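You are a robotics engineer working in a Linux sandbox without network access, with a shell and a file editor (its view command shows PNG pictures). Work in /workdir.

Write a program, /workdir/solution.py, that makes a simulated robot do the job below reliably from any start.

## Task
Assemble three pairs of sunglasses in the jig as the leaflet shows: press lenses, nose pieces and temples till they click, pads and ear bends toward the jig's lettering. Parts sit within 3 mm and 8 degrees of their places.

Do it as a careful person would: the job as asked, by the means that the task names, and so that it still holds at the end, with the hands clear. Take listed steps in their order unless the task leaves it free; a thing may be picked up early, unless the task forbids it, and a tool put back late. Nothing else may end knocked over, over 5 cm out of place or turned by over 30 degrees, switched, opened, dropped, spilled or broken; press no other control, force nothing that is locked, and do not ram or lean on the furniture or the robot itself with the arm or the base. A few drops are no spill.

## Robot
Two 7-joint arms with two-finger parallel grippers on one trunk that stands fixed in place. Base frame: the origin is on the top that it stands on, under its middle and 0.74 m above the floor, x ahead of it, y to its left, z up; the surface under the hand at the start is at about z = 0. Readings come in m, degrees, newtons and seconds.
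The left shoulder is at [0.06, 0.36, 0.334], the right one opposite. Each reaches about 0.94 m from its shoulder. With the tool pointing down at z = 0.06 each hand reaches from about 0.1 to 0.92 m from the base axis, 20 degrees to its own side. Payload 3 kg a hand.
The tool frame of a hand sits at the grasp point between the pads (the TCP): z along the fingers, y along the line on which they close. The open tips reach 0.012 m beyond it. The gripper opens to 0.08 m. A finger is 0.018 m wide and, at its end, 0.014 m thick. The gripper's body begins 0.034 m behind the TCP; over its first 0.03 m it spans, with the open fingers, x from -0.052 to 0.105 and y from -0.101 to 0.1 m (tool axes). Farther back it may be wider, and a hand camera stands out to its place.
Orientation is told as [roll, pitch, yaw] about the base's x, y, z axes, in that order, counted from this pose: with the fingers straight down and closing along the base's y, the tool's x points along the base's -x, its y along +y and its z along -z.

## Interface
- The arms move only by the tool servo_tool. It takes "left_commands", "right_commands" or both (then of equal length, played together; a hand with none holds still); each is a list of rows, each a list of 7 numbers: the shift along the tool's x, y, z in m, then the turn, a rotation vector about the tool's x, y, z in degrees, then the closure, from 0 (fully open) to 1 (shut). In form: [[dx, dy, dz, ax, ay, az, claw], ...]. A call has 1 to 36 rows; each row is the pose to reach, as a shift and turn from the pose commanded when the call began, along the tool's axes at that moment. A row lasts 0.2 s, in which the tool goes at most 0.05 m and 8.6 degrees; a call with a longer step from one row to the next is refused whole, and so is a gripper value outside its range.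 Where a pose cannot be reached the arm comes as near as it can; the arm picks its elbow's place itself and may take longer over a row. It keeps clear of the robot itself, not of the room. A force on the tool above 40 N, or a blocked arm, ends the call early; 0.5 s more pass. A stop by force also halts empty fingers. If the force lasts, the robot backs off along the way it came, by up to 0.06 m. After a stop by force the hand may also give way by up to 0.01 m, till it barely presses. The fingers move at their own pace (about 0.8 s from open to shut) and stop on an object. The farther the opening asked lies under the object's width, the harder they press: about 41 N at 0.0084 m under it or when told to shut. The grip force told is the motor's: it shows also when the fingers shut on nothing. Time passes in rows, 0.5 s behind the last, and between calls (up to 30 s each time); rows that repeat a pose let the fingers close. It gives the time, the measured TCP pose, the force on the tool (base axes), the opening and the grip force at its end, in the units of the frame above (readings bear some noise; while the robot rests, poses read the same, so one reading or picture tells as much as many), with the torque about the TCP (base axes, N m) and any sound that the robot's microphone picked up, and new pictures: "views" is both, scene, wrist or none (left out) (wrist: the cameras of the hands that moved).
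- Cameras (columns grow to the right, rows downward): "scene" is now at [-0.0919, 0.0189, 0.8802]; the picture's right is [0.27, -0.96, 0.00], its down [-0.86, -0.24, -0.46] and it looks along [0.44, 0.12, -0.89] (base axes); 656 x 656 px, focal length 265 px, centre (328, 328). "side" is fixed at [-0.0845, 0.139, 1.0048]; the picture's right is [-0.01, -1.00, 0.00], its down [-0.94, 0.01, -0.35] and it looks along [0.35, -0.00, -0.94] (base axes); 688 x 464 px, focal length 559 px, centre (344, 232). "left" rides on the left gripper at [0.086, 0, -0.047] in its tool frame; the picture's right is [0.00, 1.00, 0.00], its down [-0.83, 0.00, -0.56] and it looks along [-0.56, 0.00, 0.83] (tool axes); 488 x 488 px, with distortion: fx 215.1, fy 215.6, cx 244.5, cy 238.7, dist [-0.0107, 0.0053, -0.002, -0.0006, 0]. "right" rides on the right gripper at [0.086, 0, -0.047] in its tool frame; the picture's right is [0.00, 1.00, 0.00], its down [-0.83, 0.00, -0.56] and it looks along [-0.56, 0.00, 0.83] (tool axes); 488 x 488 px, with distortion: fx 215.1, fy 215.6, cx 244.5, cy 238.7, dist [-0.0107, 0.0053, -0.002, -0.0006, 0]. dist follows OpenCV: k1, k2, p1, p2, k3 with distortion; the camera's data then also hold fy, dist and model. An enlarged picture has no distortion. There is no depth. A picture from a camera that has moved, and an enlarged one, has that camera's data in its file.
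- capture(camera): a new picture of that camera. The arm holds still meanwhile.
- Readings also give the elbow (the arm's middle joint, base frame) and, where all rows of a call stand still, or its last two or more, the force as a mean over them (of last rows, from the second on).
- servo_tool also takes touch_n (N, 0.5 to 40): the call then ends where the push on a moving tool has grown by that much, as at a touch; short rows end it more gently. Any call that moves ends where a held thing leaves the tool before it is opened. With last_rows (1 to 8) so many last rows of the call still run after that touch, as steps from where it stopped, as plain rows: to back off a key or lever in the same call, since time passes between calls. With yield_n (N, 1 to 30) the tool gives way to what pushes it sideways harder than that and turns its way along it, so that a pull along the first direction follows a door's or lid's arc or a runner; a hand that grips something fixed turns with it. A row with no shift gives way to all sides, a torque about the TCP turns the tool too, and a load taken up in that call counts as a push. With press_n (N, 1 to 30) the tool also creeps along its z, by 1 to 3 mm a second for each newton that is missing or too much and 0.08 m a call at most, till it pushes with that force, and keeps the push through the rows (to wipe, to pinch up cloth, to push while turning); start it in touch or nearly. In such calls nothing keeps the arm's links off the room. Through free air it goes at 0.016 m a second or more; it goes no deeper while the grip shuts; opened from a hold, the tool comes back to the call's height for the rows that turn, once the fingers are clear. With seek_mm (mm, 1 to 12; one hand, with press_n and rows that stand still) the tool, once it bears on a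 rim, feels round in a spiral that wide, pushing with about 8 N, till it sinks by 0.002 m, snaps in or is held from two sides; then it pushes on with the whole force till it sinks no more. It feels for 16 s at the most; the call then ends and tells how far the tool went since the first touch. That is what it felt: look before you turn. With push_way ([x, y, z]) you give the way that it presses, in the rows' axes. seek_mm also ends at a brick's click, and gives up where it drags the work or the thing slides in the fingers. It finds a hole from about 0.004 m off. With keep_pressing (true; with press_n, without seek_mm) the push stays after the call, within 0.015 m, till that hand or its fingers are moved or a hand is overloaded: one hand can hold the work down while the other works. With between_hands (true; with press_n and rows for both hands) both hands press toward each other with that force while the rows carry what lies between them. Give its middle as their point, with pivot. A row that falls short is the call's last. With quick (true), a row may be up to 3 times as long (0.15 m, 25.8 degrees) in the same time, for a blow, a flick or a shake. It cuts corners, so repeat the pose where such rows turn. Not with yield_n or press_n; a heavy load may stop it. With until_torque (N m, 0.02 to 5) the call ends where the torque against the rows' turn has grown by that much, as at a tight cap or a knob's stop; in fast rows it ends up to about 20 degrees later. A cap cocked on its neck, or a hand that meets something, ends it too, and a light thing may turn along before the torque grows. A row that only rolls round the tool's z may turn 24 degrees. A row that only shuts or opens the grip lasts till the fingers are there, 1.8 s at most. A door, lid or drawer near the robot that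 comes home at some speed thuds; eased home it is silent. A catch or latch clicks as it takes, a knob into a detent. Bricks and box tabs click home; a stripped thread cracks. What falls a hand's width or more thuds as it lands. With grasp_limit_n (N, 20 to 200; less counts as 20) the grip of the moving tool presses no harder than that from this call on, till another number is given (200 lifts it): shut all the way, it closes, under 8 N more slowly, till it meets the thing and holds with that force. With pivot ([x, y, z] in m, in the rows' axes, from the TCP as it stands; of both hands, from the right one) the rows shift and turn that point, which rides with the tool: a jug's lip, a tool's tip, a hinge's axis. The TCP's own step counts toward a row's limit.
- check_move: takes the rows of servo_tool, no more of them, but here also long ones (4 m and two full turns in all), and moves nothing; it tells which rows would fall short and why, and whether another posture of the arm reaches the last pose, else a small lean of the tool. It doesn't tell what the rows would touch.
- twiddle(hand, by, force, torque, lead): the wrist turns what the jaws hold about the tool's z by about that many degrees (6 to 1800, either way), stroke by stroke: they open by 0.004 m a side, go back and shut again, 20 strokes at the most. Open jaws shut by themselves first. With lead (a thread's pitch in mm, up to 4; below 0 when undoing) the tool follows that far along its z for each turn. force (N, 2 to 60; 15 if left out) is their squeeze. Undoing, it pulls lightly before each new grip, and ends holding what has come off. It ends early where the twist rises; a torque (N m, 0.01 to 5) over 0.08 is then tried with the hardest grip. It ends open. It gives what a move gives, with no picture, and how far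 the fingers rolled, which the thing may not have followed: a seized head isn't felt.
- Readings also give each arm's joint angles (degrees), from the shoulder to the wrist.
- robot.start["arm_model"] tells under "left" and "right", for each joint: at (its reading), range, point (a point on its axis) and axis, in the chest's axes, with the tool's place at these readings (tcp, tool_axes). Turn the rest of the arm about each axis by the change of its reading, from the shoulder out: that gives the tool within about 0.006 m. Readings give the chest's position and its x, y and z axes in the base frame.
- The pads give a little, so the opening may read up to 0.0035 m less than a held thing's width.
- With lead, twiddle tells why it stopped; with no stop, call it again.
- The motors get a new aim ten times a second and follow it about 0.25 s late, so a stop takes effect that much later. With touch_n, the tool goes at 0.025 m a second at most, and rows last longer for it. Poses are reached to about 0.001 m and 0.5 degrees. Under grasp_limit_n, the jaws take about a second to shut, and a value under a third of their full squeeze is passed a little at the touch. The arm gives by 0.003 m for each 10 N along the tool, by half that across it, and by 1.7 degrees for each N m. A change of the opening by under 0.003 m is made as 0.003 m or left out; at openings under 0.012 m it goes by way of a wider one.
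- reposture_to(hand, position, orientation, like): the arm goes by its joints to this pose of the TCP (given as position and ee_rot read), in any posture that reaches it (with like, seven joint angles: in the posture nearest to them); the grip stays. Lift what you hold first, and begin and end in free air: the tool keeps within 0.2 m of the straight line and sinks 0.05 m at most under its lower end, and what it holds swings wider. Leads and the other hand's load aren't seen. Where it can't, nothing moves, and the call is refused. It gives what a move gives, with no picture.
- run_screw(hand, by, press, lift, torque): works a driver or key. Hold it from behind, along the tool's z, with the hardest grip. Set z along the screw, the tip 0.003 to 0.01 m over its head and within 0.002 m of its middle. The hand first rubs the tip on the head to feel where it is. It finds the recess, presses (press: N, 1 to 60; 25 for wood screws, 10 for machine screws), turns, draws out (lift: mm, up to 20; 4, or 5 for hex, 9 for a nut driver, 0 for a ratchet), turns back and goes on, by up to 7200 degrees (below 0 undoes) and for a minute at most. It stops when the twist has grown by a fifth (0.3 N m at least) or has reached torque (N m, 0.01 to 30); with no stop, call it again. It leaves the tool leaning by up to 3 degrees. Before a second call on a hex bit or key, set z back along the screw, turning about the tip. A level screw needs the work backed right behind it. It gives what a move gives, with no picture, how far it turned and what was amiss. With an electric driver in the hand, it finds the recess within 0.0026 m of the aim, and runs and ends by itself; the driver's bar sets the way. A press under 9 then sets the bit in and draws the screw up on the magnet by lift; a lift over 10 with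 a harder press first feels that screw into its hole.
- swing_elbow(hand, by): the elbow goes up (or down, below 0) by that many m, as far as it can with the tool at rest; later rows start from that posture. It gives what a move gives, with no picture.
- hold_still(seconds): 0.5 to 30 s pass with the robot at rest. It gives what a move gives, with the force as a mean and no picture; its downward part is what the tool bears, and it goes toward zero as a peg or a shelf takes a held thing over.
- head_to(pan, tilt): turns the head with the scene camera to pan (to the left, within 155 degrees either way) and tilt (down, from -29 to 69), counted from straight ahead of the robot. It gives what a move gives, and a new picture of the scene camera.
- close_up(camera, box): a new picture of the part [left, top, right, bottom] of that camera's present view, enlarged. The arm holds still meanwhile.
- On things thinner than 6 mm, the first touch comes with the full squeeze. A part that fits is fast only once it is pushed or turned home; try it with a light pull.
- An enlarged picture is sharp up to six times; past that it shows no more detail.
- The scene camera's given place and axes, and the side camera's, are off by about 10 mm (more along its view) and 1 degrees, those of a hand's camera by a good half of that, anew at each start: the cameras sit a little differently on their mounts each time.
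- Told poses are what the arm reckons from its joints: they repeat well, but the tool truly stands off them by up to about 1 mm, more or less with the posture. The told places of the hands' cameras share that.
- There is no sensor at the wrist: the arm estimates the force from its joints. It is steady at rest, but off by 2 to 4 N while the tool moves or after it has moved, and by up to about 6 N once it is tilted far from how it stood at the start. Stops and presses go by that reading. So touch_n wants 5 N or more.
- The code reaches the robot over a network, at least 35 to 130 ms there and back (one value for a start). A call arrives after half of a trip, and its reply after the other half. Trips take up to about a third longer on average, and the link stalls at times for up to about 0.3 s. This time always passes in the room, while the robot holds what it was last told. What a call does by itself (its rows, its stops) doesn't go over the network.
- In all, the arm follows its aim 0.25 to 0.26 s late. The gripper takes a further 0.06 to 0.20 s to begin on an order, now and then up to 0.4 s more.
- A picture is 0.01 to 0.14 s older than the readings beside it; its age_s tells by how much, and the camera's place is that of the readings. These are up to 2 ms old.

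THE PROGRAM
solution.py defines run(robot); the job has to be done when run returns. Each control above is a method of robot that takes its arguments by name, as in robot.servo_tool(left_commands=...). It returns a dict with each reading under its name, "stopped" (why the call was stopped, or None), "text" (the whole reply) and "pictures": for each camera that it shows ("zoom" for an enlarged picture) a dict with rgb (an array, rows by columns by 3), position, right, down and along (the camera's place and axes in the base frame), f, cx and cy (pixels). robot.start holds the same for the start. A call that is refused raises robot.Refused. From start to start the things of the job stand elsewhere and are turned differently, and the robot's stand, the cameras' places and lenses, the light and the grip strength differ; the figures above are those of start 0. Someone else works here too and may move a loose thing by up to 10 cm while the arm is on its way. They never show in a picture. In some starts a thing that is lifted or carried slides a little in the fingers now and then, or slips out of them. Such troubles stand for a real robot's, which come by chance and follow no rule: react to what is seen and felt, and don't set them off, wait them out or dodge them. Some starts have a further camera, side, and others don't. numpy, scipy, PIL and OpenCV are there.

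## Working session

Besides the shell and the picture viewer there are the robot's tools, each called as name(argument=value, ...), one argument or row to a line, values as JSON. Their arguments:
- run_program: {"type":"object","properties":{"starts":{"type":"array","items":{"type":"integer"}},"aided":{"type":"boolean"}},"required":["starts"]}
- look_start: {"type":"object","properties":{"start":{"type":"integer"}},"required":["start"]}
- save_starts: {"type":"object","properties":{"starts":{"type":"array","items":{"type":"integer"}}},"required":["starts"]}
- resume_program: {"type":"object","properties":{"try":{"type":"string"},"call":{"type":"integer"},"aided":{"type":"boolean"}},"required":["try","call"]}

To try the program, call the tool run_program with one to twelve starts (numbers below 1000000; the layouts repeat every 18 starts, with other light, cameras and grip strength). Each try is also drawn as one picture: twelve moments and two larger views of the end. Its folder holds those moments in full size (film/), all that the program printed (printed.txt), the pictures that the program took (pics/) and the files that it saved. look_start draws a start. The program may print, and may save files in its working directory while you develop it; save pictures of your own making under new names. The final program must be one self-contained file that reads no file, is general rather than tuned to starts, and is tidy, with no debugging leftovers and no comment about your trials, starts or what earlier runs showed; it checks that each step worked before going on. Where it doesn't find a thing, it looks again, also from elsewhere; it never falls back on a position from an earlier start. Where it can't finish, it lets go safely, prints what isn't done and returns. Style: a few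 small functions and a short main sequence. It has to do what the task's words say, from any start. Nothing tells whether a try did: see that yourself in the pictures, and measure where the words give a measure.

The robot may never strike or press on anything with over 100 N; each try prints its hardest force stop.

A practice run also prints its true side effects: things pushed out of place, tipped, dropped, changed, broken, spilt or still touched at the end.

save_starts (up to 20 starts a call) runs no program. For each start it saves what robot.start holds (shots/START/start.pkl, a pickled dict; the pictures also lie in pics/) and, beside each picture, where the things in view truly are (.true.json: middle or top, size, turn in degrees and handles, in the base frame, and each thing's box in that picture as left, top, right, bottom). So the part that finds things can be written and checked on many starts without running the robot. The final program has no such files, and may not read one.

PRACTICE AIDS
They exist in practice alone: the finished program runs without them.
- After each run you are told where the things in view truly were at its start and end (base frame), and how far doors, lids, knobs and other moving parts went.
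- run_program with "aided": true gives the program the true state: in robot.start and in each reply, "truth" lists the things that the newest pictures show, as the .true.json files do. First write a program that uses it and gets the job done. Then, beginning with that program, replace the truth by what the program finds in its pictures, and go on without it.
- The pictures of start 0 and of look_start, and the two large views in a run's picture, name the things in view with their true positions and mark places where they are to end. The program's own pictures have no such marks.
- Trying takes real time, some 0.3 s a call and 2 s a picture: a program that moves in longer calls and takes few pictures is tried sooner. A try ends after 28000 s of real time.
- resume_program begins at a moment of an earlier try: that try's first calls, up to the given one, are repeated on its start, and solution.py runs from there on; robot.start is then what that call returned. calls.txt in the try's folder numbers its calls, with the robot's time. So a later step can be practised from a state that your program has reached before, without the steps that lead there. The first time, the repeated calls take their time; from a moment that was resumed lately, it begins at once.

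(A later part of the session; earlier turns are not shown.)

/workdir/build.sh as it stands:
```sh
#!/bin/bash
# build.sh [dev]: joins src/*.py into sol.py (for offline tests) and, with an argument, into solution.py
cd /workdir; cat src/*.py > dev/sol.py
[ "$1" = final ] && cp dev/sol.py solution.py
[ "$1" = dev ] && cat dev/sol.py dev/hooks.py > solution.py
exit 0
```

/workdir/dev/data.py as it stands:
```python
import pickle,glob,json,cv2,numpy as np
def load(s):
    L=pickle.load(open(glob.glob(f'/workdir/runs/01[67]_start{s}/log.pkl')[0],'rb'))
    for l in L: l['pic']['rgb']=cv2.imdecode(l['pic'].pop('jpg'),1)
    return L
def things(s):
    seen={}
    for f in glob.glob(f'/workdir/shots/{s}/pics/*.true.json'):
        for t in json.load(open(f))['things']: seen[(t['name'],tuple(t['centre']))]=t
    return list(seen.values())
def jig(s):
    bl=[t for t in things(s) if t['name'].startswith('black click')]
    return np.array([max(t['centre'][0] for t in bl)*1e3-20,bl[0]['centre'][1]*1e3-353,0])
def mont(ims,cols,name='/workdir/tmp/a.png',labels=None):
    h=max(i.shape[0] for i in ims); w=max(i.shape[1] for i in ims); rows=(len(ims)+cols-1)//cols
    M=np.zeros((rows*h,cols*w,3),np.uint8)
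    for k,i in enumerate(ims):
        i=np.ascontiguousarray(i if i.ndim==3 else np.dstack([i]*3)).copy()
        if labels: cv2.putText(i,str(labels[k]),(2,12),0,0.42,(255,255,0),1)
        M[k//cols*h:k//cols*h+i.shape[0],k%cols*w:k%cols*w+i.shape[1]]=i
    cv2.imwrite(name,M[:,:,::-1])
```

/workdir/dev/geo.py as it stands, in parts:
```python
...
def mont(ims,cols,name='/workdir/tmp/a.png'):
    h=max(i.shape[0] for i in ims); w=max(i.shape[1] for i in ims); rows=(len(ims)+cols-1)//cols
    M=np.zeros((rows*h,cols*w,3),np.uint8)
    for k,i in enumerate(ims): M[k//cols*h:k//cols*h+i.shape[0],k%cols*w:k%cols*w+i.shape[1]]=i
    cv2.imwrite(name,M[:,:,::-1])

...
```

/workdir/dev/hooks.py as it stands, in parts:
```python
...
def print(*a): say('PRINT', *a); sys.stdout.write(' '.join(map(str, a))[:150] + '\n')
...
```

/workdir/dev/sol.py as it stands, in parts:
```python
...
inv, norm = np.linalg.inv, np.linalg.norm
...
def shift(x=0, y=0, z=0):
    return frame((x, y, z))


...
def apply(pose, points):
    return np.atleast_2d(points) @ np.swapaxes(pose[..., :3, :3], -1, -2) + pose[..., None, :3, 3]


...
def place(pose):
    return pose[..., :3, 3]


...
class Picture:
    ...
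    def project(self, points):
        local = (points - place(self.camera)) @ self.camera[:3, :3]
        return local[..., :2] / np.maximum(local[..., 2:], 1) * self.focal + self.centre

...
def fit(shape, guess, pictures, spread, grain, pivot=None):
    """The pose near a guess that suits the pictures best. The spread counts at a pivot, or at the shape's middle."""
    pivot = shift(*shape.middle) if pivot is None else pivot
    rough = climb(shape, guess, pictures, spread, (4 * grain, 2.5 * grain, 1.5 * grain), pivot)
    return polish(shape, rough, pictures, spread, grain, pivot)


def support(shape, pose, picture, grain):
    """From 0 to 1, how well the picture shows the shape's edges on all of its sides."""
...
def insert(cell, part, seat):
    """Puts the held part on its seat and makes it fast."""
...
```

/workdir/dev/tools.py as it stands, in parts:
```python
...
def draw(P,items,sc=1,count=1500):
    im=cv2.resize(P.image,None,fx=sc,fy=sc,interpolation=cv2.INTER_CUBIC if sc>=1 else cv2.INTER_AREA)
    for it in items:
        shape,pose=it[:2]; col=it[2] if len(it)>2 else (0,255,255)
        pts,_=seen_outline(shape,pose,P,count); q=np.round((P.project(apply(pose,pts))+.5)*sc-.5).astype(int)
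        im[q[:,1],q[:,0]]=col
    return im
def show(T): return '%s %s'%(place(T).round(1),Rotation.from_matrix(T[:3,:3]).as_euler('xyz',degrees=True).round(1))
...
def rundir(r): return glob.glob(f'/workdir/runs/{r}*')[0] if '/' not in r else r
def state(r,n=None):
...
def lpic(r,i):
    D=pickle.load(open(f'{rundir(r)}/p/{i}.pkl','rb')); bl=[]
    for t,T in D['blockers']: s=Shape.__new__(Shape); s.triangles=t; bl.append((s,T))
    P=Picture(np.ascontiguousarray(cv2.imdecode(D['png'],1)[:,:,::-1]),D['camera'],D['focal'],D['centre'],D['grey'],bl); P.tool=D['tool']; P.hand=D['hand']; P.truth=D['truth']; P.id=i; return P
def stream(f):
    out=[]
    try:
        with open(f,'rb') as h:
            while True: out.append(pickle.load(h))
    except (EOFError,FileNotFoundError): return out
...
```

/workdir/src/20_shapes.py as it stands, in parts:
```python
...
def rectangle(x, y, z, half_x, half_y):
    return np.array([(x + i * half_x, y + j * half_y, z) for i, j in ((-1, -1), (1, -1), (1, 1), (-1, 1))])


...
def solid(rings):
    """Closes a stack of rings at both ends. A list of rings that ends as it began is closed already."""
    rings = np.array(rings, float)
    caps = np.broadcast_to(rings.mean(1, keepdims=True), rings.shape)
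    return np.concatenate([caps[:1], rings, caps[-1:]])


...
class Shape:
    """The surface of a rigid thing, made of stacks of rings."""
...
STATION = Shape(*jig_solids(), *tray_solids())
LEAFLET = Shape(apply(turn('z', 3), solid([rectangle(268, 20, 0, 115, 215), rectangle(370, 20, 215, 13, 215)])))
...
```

```bash
cd /workdir && cat dev/tools.py && cat tmp/v.py && cat tmp/p1.py && cat dev/ed.py && ls runs | tail -30
```

```text
import sys; sys.path.insert(0,'/workdir/dev')
import pickle,time,glob,numpy as np,cv2
import sol; from sol import *
import data; from data import mont
np.set_printoptions(suppress=True,linewidth=170,precision=2)
def told(p): 
    u,_,vt=np.linalg.svd(np.array([p['right'],p['down'],p['along']]).T); return frame(np.array(p['position'])*1e3,u@vt)
def pic(l,e=np.eye(4)):
    p=l['pic']; return Picture(p['rgb'],told(p)@e,p['f'],np.array([p['cx'],p['cy']])-.5)
def draw(P,items,sc=1,count=1500):
    im=cv2.resize(P.image,None,fx=sc,fy=sc,interpolation=cv2.INTER_CUBIC if sc>=1 else cv2.INTER_AREA)
    for it in items:
        shape,pose=it[:2]; col=it[2] if len(it)>2 else (0,255,255)
        pts,_=seen_outline(shape,pose,P,count); q=np.round((P.project(apply(pose,pts))+.5)*sc-.5).astype(int)
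        im[q[:,1],q[:,0]]=col
    return im
def show(T): return '%s %s'%(place(T).round(1),Rotation.from_matrix(T[:3,:3]).as_euler('xyz',degrees=True).round(1))
def stations(s,D=None):
    M=pickle.load(open('/workdir/tmp/M.pkl','rb')); D=D or data.load(s); out=[]
    for dy in(-330,-110,110,330):
        ls=[l for l in D if l['tag']==f'tile{dy}']
        if ls:
            P=stitch([pic(l,M[s,ls[0]['hand']][0]) for l in ls]); P.tool=ls[0]['T']; out.append(P)
    return out
def ortho(P,x0,x1,y0,y1,z,res,o=(0,0),step=20):
    gx=np.arange(x1,x0,-res)-res/2; gy=np.arange(y1,y0,-res)-res/2
    X=np.stack([*np.meshgrid(gx+o[0],gy+o[1],indexing='ij'),np.full((len(gx),len(gy)),z)],-1)
    im=cv2.remap(P.image,P.project(X).astype(np.float32),None,cv2.INTER_LINEAR); ov=im.copy()
    if not step: return im
    for x in range(int(np.ceil(x0/step))*step,int(x1)+1,step): t=int((x1-x)/res); cv2.line(ov,(0,t),(9999,t),(0,255,255)); cv2.putText(im,str(x),(0,t-1),0,.35,(255,255,255))
    for y in range(int(np.ceil(y0/step))*step,int(y1)+1,step): t=int((y1-y)/res); cv2.line(ov,(t,0),(t,9999),(0,255,255)); cv2.putText(im,str(y),(t+1,10),0,.35,(255,255,255))
    return cv2.addWeighted(im,.8,ov,.2,0)
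def stitch(tiles):
    """One picture from enlarged parts of the same view."""
    focal = tiles[0].focal
    boxes = [(-.5 - tile.centre, np.array(tile.image.shape[1::-1]) - .5 - tile.centre) for tile in tiles]
    corners = np.array([np.array(pair) * focal / tile.focal for pair, tile in zip(boxes, tiles)])
    centre, size = -corners[:, 0].min(0) - .5, np.ptp(corners, axis=(0, 1)).round().astype(int)
    image = np.zeros((size[1], size[0], 3), np.uint8)
    for tile in tiles:
        scale = focal / tile.focal
        mapping = np.c_[np.eye(2) * scale, centre - tile.centre * scale]
        cv2.warpAffine(tile.image, mapping, tuple(size), image, borderMode=cv2.BORDER_TRANSPARENT)
    return Picture(image, tiles[0].camera, focal, centre, tiles[0].grey, tiles[0].blockers)



# ---- replay of logged runs
class _Rob:
    def __init__(s,start): s.start=start
def rundir(r): return glob.glob(f'/workdir/runs/{r}*')[0] if '/' not in r else r
def state(r,n=None):
    d=rundir(r); ns=sorted(int(f.split('/')[-1][:-4]) for f in glob.glob(d+'/s/*.pkl')); n=max(k for k in ns if n is None or k<=n)
    S=pickle.load(open(f'{d}/s/{n}.pkl','rb')); c=Cell(_Rob(pickle.load(open(d+'/start.pkl','rb')))); c.set_jig(S['jig'])
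    c.arm=next((a for a in c.arms if a.name==S['arm']),None)
    for a,(a.mount,a.grey,a.claw,a.aim,a.joints) in zip(c.arms,S['arms']): a.pose=a.aim
    for name,pose,m,seat,tries in S['parts']:
        p=Part(KIND[name],pose,m); p.tries=tries; c.parts.append(p)
        p.seat=seat and next(s for step in STEPS for s in step if s.kind is p.kind and (s.colour,s.place)==seat)
    return c
KIND={k.name:k for k in KINDS}
def lpic(r,i):
    D=pickle.load(open(f'{rundir(r)}/p/{i}.pkl','rb')); bl=[]
    for t,T in D['blockers']: s=Shape.__new__(Shape); s.triangles=t; bl.append((s,T))
    P=Picture(np.ascontiguousarray(cv2.imdecode(D['png'],1)[:,:,::-1]),D['camera'],D['focal'],D['centre'],D['grey'],bl); P.tool=D['tool']; P.hand=D['hand']; P.truth=D['truth']; P.id=i; return P
def stream(f):
    out=[]
    try:
        with open(f,'rb') as h:
            while True: out.append(pickle.load(h))
    except (EOFError,FileNotFoundError): return out
def annotated(r,i,sc=1):
    P=lpic(r,i); d=rundir(r); items=[]
    for name,ids,g,T,a in stream(d+'/fits.pkl'):
        if i in ids and (name in KIND or name=='JIG'): items.append((KIND[name].shape if name in KIND else JIG,T))
    S=[(KIND[name].shape,f[0][1]) for name,ids,f in stream(d+'/sight.pkl') if i in ids and f and f[0][0]>.1]
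    if any(i in ids for _,ids,_ in stream(d+'/sight.pkl')): items=S
    return draw(P,items,sc,300)
import sys; sys.path.insert(0,'/workdir/dev')
from tools import *
r=sys.argv[1]; ids=list(map(int,sys.argv[2:])); sc=1 if len(ids)<=6 else .7
mont([annotated(r,i,sc) for i in ids],min(len(ids),3 if len(ids)<=6 else 4),labels=ids)
import sys; sys.path.insert(0,'dev')
from tools import *
R={**pickle.load(open('tmp/R0.pkl','rb')),**pickle.load(open('tmp/R9.pkl','rb'))}
class Rob:
    def __init__(s,k): s.start=pickle.load(open(f'shots/{k}/start.pkl','rb'))
NAMES={'cream sunglass':FRONT['cream'],'red sunglass':FRONT['red'],'black sunglass':FRONT['black'],'blue':LENS['cream'],'brown':LENS['red'],'green':LENS['black'],'nose':NOSE}
def make(s):
    c=Cell(Rob(s)); c.set_jig(shift(*data.jig(s)))
    for a in c.arms: a.joints=a.parked; a.pose=a.aim=a.parking
    for k,kind in NAMES.items():
        c.parts+=[Part(kind,T,m) for m,T,_ in R[s,k][:kind.count]]
    c.parts+=[Part(TEMPLE[col],c.jig@T,1) for col,T in zip(['red','red','black','black','cream','cream'],RACK)]
    return c
def lean(T): return angle(-T[:3,2],UP)
def fake_take(cell,part,plan):
    global o
    a=plan.source.arm; cell.arm=a; a.joints=plan.target.joints; cell.last=part
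    o+=' %s%s:%d/%d%s'%(part.kind.name.split()[-1][0],a.name[0].upper(),lean(plan.source.pose),lean(plan.target.pose),'f' if max(abs(plan.source.joints[4]),abs(plan.target.joints[4]))>100 else '')
    if plan.grip.cost>1.4: o+='c%.0f'%plan.grip.cost
def fake_put(cell,goal):
    global o; o+='(aside)'; p=cell.last; p.pose=level(goal,-p.kind.cloud[:,2].min())
def fake_insert(cell,part,seat): part.pose,part.seat=seat_pose(cell,seat),seat
sol.take=fake_take; sol.put_down=fake_put; sol.insert=fake_insert; sol.relocate=lambda c,p:True; Cell.go=lambda s,x:None; sol.recover=lambda c:None
if __name__=='__main__':
  for s in map(int,sys.argv[1:]):
    c=make(s); o=''; t=time.time()
    try:
        for seats in STEPS: do_step(c,seats)
    except Mishap as m: o+=' STOP %s'%m
    print(s,'%.0fs'%(time.time()-t),o,flush=True)
def sub(f,a,b,n=1):
    import glob
    f=glob.glob(f'/workdir/src/{f}*')[0] if '/' not in f else f
    s=open(f).read(); assert a in s,(f,a); open(f,'w').write(s.replace(a,b,n))
def between(f,a,b,new):
    import glob
    f=glob.glob(f'/workdir/src/{f}*')[0] if '/' not in f else f
    s=open(f).read(); i=s.index(a); j=s.index(b,i+1) if b else len(s); open(f,'w').write(s[:i]+new+s[j:])
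016_start5
016_start6
016_start7
016_start8
017_start10
017_start11
017_start12
017_start13
017_start14
017_start15
017_start16
017_start17
017_start9
018_start7
019_start7
020_start3
020_start7
021_start8
022_start18
022_start19
022_start20
022_start23
022_start24
022_start26
022_start27
022_start29
022_start31
022_start33
022_start34
022_start35
```

View /workdir/start0/pics/000_side.png

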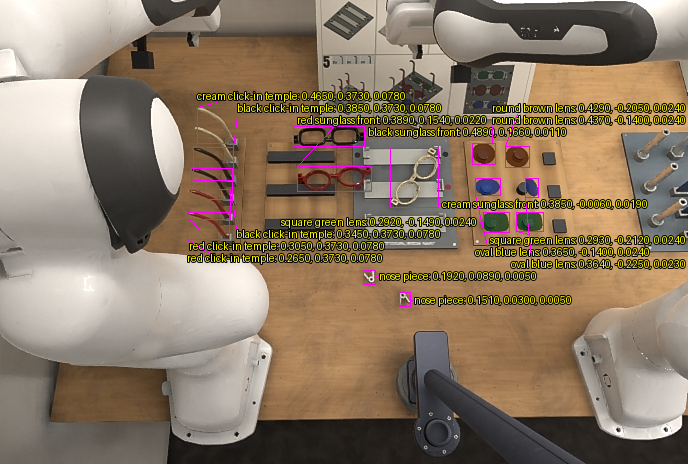

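```bash
cd /workdir && ./build.sh && for s in 20 34; do grep -v '   \. ' runs/022_start$s/log.txt | head -8; grep -B3 -A3 STOP runs/022_start$s/log.txt | cut -c1-260 | head -20; done
cat > tmp/l.py <<'E'
import sys; sys.path.insert(0,'/workdir/dev')
from tools import *
ims=[]
for s in (18,19,24,26,33,35):
    r=f'022_start{s}'; c=state(r); P=lpic(r,2); P.blockers=[]
    ims.append(draw(P,[(LEAFLET,c.jig),(STATION,c.jig,(255,0,0))],1,1500))
mont(ims,3)
E
python tmp/l.py
```

```text
   6    14    1    pic 1 l
   6    14    2   fit STATION [1] [363.1 -81.8  -5.3][ 0.4  0.1 -0.3] d [ 1.1 -1.3 -4.3  0.4  0.1 -0.3] sup 0.30
   6    14    3   fit STATION [1] [364.5 -82.1  -6. ][  0.6  -0.8 179.9] d [ 1.5  2.6 -5.   0.6 -0.8 -0.1] sup 0.12
   6    14    3   fit STATION [1] [435. -82.  -6.][ 0.  -0.1 -0.5] d [ 1.  -1.5 -5.   0.  -0.1 -0.5] sup 0.22
   8    19    3    pic 2 l
   8    19    5   fit STATION [2] [363.1 -82.4  -6.1][ 0.3  0.2 -0.4] d [ 1.1 -1.9 -5.1  0.3  0.2 -0.4] sup 0.25
   8    19    5   fit STATION [2] [364.7 -81.8  -5.7][ -0.8  -1.4 179.8] d [ 1.3 -1.7 -4.7 -0.8 -1.4 -0.2] sup 0.11
   8    19    5   fit STATION [2] [291.  -81.8  -4.6][ 0.5  1.6 -0.6] d [-3.  -1.3 -3.6  0.5  1.6 -0.6] sup 0.15
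  77   131   26   sight brown lens [25] 0.83 0.83 0.83 0.82 0.82 0.81 0.81 0.81 0.81 0.80 [  65.8 -166.8   22.5][14.6  9.  -4.2] TRUE d[ 0.1  0.1 -0.6] tilt 0
  77   131   27   sight nose piece [25] 0.21 0.17 0.12 0.10 0.08 0.07 [ 170.5 -205.8    4.9][93.3 14.3  3. ] TRUE d[ 229.9 -118.2   -6.2] tilt 0
  78   135   27    . repos r  [ 563.1 -297.5  214.5] [0 9 0] F [0 0 3] w80.0 q[  6   6   1 128   1  55   7]  
  79   136   27    . repos r  [ 568.9 -289.4  140. ] [0 2 0] F [-1 -1  0] w80.0 q[  7  13   1 134  -1  35   8] stopped (right hand): the force on the tool passed its limit at 40 N (the readings are from after the stop); the commanded pose is now the measured o
  79   136   27 Traceback (most recent call last):
  File "solution.py", line 1427, in run
    try: _run(proxy)
   6    16    1    pic 1 l
   6    16    2   fit STATION [1] [361.2 -27.8   1.6][ 0.2  0.6 -0.1] d [-0.8  0.7  2.6  0.2  0.6 -0.1] sup 0.26
   6    16    3   fit STATION [1] [289.2 -27.7   1.4][-0.1  0.2 -0.2] d [-0.8  0.8  2.4 -0.1  0.2 -0.2] sup 0.16
   6    16    3   fit STATION [1] [362.9 -27.8   2.6][  -0.7   -0.9 -179.9] d [-0.9  0.3  3.6 -0.7 -0.9  0.1] sup 0.10
   8    21    3    pic 2 l
   8    21    4   fit STATION [2] [360.1 -27.9   2.2][ 0.1  0.7 -0.1] d [ 2.1  0.6  3.2  0.1  0.7 -0.1] sup 0.28
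   8    21    5   fit STATION [2] [360.6 -27.7  -7.8][   0.6   -0.1 -179.9] d [ 1.4  0.2 -6.8  0.6 -0.1  0.1] sup 0.14
   8    21    5   fit STATION [2] [288.1 -28.    3.5][ 0.8 -0.1 -0.5] d [ 2.1  0.5  4.5  0.8 -0.1 -0.5] sup 0.15
 142   236   47    . repos l  [556.9 138.7 543.5] [  0   0 -22] F [0 1 2] w79.6 q[32 -1 -8 89  0 92  2]  
 143   238   47    . repos l  [349.6 361.5 700.2] [0 0 0] F [ 1 -1  0] w79.6 q[  0 -31   0  92   0 119   0]  
 144   240   47    . repos r  [ 581.9 -323.2  444.6] [0 0 0] F [0 0 2] w79.8 q[  1  -7   3 110   0  77   4]  
 145   242   47    . repos r  [ 602.1 -285.5  148.7] [0 1 0] F [2 0 2] w79.8 q[  8  16   0 127   1  37   7] stopped (right hand): the force on the tool passed its limit at 40 N (the readings are from after the stop); the commanded pose is now the measured one 
 145   242   47 Traceback (most recent call last):
  File "solution.py", line 1427, in run
    try: _run(proxy)
```

View /workdir/tmp/a.png

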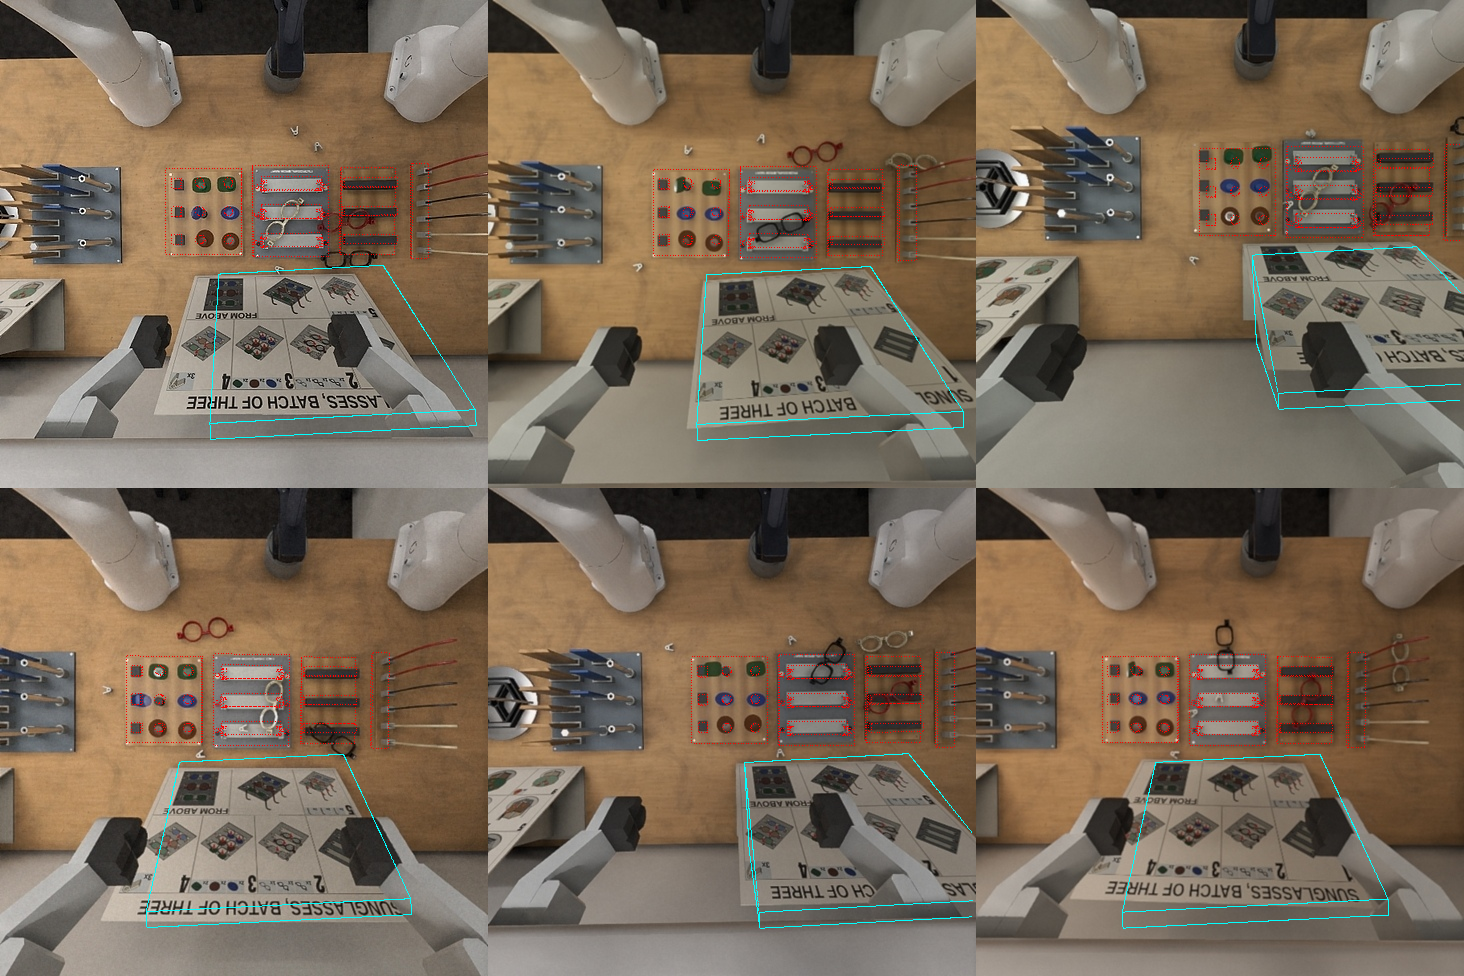

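```bash
cd /workdir && cat > tmp/l.py <<'E'
import sys; sys.path.insert(0,'/workdir/dev')
from tools import *
ims=[]
for s,i in ((18,1),(18,2),(35,1),(35,2)):
    r=f'022_start{s}'; c=state(r); P=lpic(r,i); P.blockers=[]; print(P.hand,P.image.shape,show(P.camera))
    im=cv2.resize(P.image,None,fx=1.5,fy=1.5,interpolation=cv2.INTER_CUBIC)
    ims.append(im)
mont(ims,2)
E
python tmp/l.py
```

```text
left (488, 488, 3) [427.2 100.3 559.6] [179.5   0.   89.8]
left (488, 488, 3) [426.9 -98.9 560.2] [179.6   0.2  90. ]
left (488, 488, 3) [427.3 100.  559.5] [179.7   0.1  89.9]
left (488, 488, 3) [427.  -99.5 559.9] [179.8   0.   90.1]
```

View /workdir/tmp/a.png

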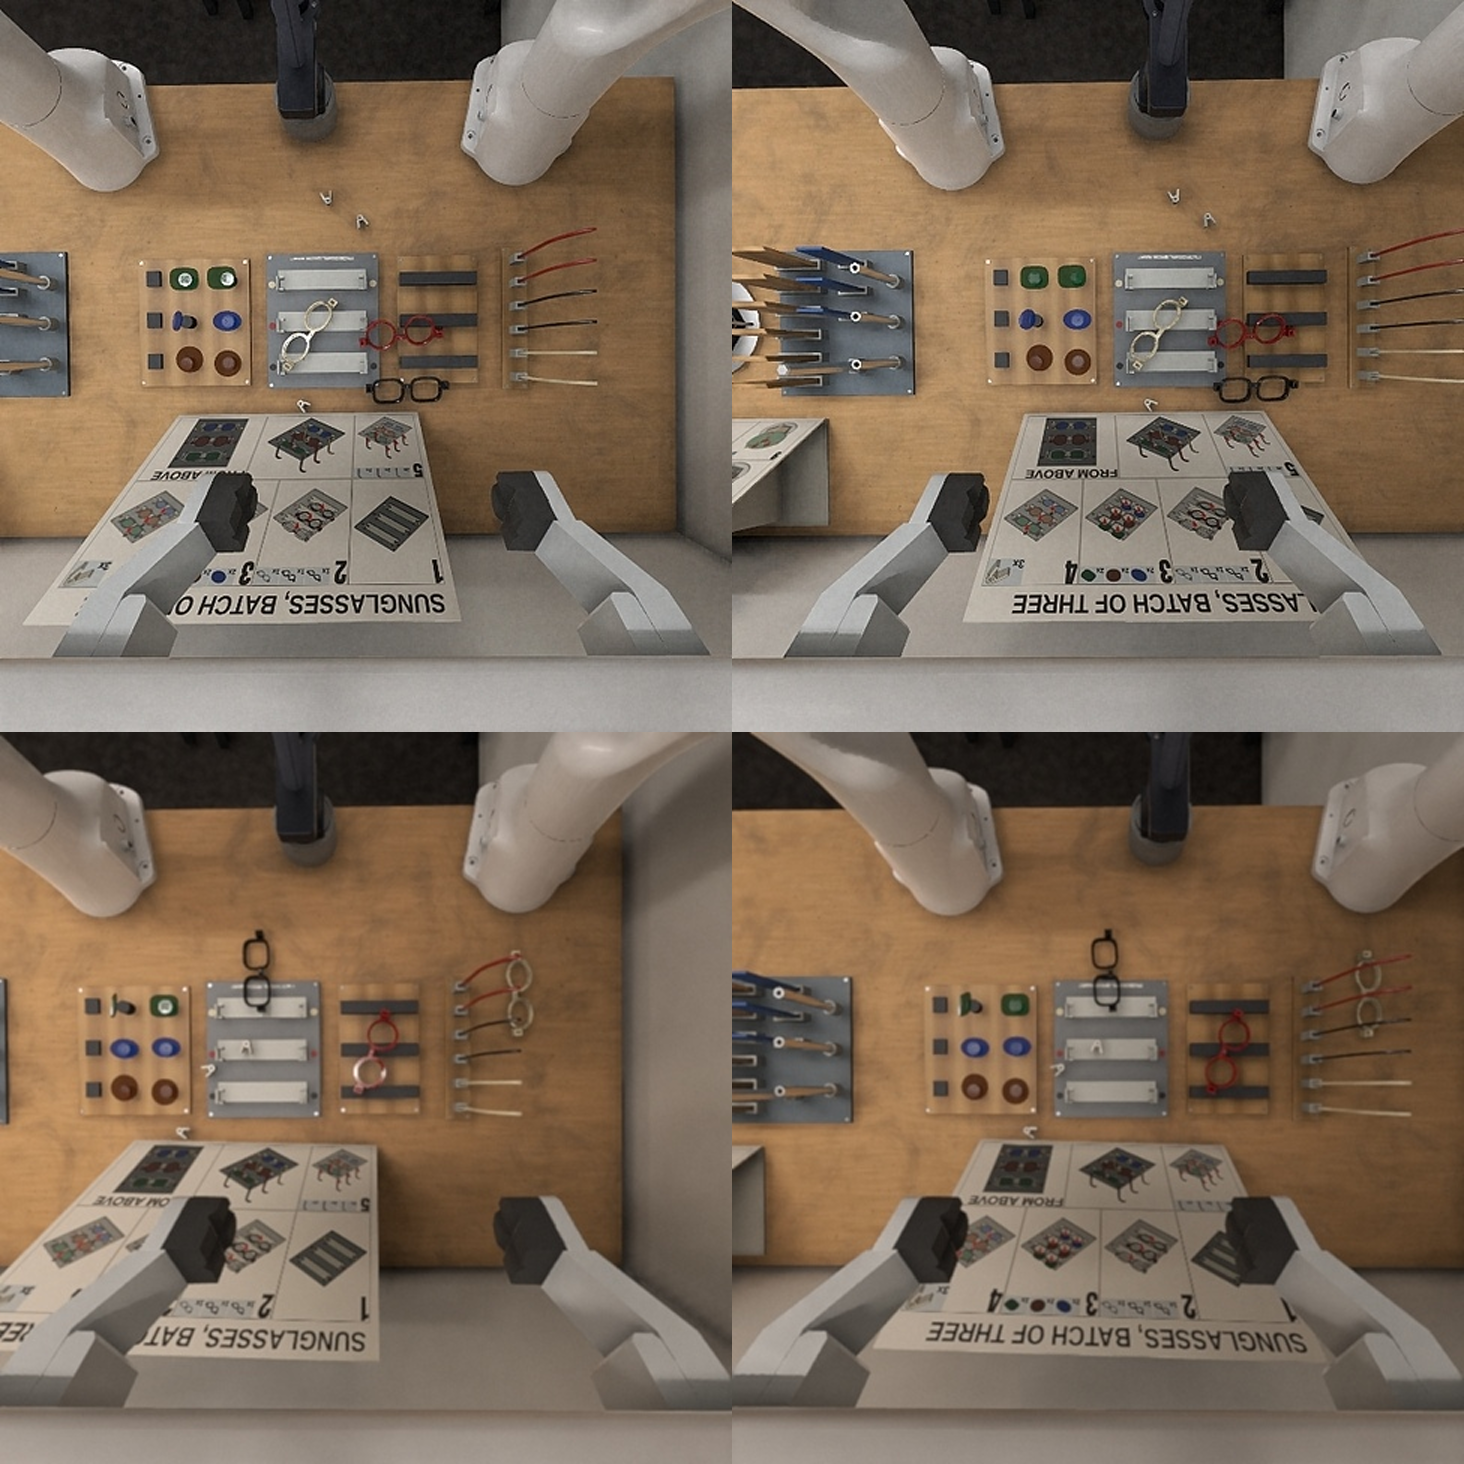

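```bash
cd /workdir && cat > tmp/l.py <<'E'
import sys; sys.path.insert(0,'/workdir/dev')
from tools import *
r='022_start18'; c=state(r); P=[lpic(r,i) for i in (1,2)]
for p in P: p.camera=p.camera@c.arms[0].mount
def tri(pts):
    f=lambda X: np.concatenate([p.project(X[None])[0]-((np.array(q)+.5)/1.5-.5) for p,q in zip(P,pts)])
    s=least_squares(f,[600,0,50.]); return apply(inv(c.jig),s.x)[0],s.fun
for pts in (((180,415),(293,414)),((417,412),(530,411)),((24,625),(231,622))): print(tri(pts))
def ray(p,q,z):
    d=p.camera[:3,:3]@np.r_[(((np.array(q)+.5)/1.5-.5)-p.centre)/p.focal,1]; return apply(inv(c.jig),place(p.camera)+d*(z-p.camera[2,3])/d[2])
print(ray(P[0],(461,623),255), ray(P[0],(400,657),500),ray(P[0],(400,538),0))
for q in ((400,657),(400,538)):
  for z in (0,300,400,450): print(q,z,ray(P[0],q,z))
E
python tmp/l.py
```

```text
(array([ 165.15, -255.13,    1.44]), array([ 0.  ,  0.11, -0.  , -0.11]))
(array([165.7 , 165.48,  -2.65]), array([-0.  , -0.08,  0.  ,  0.08]))
(array([ 315.19, -256.03,  263.4 ]), array([-0. , -0.2,  0. ,  0.2]))
[[325.05 166.68 254.82]] [[122.25  84.21 499.82]] [[389.79 132.07  -0.18]]
(400, 657) 0 [[603.97 129.28  -0.18]]
(400, 657) 300 [[314.94 102.24 299.82]]
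(400, 657) 400 [[218.6   93.23 399.82]]
(400, 657) 450 [[170.43  88.72 449.82]]
(400, 538) 0 [[389.79 132.07  -0.18]]
(400, 538) 300 [[213.85 103.56 299.82]]
(400, 538) 400 [[155.2   94.05 399.82]]
(400, 538) 450 [[125.88  89.3  449.82]]
```

```bash
cd /workdir && cat > tmp/l.py <<'E'
import sys; sys.path.insert(0,'/workdir/dev')
from tools import *
L=Shape(solid([rectangle(x,0,z,1,210) for x,z in ((0,0),(150,260))]))
ims=[]
for s in (18,19,20,23,24,26,27,29,31,33,34,35):
    r=f'022_start{s}'; d=rundir(r); P=[lpic(r,i) for i in (1,2)]
    F=[T for name,ids,g,T,a in stream(d+'/fits.pkl') if name=='STATION' and ids==[2]]
    J=max(F,key=lambda T:support(STATION,T,P[1],2)); t=time.time()
    g=J@shift(165)
    out=[]
    for dy in (-40,0,40):
        T=fit(L,g@shift(0,dy),P,(10,20,1,.3,.3,3,0),2.5,np.eye(4)); out.append((support(L,T,P[0],2.5)+support(L,T,P[1],2.5),T))
    m,T=max(out,key=lambda p:p[0])
    print(s,show(inv(J)@T),['%.2f'%o[0] for o in out],'%.1fs'%(time.time()-t))
    ims.append(draw(P[1],[(L,T)],.75,600))
mont(ims,4)
E
python tmp/l.py
```

```text
18 [164.4 -44.6   4.5] [ 0.1 -0.1  0.5] ['1.67', '1.66', '1.67'] 0.3s
19 [156.5  22.1   6.5] [ 0.3 -0.1  4.7] ['1.57', '1.63', '1.62'] 0.3s
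20 [162.4   2.2   4.5] [-0.5  0.3 -2.4] ['1.54', '1.55', '1.54'] 0.3s
23 [161.5 -10.1   4.7] [-0.4  0.1 -1.1] ['1.52', '1.56', '1.57'] 0.3s
24 [140.   11.2   5.8] [0.2 0.2 0.6] ['1.47', '1.54', '1.51'] 0.3s
26 [169.8   2.7   4. ] [-0.1  0.5  0.4] ['1.15', '1.14', '1.15'] 0.3s
27 [168.    2.6   4.3] [-0.2  0.5  0.3] ['1.76', '1.76', '1.75'] 0.3s
29 [159.   22.    1.8] [ 0.2  0.7 -2. ] ['1.70', '1.70', '1.70'] 0.3s
31 [163.5 -11.1   3.9] [0.3 0.1 1.2] ['1.78', '1.79', '1.79'] 0.2s
33 [169.6   0.    3.5] [0.5 0.5 0.6] ['1.55', '1.56', '1.56'] 0.2s
34 [167.8   4.4   5.1] [ 0.1 -0.1  1.3] ['1.73', '1.71', '1.72'] 0.3s
35 [162.6 -13.8   4.6] [-0.2  0.2 -1.2] ['1.62', '1.64', '1.62'] 0.3s
```

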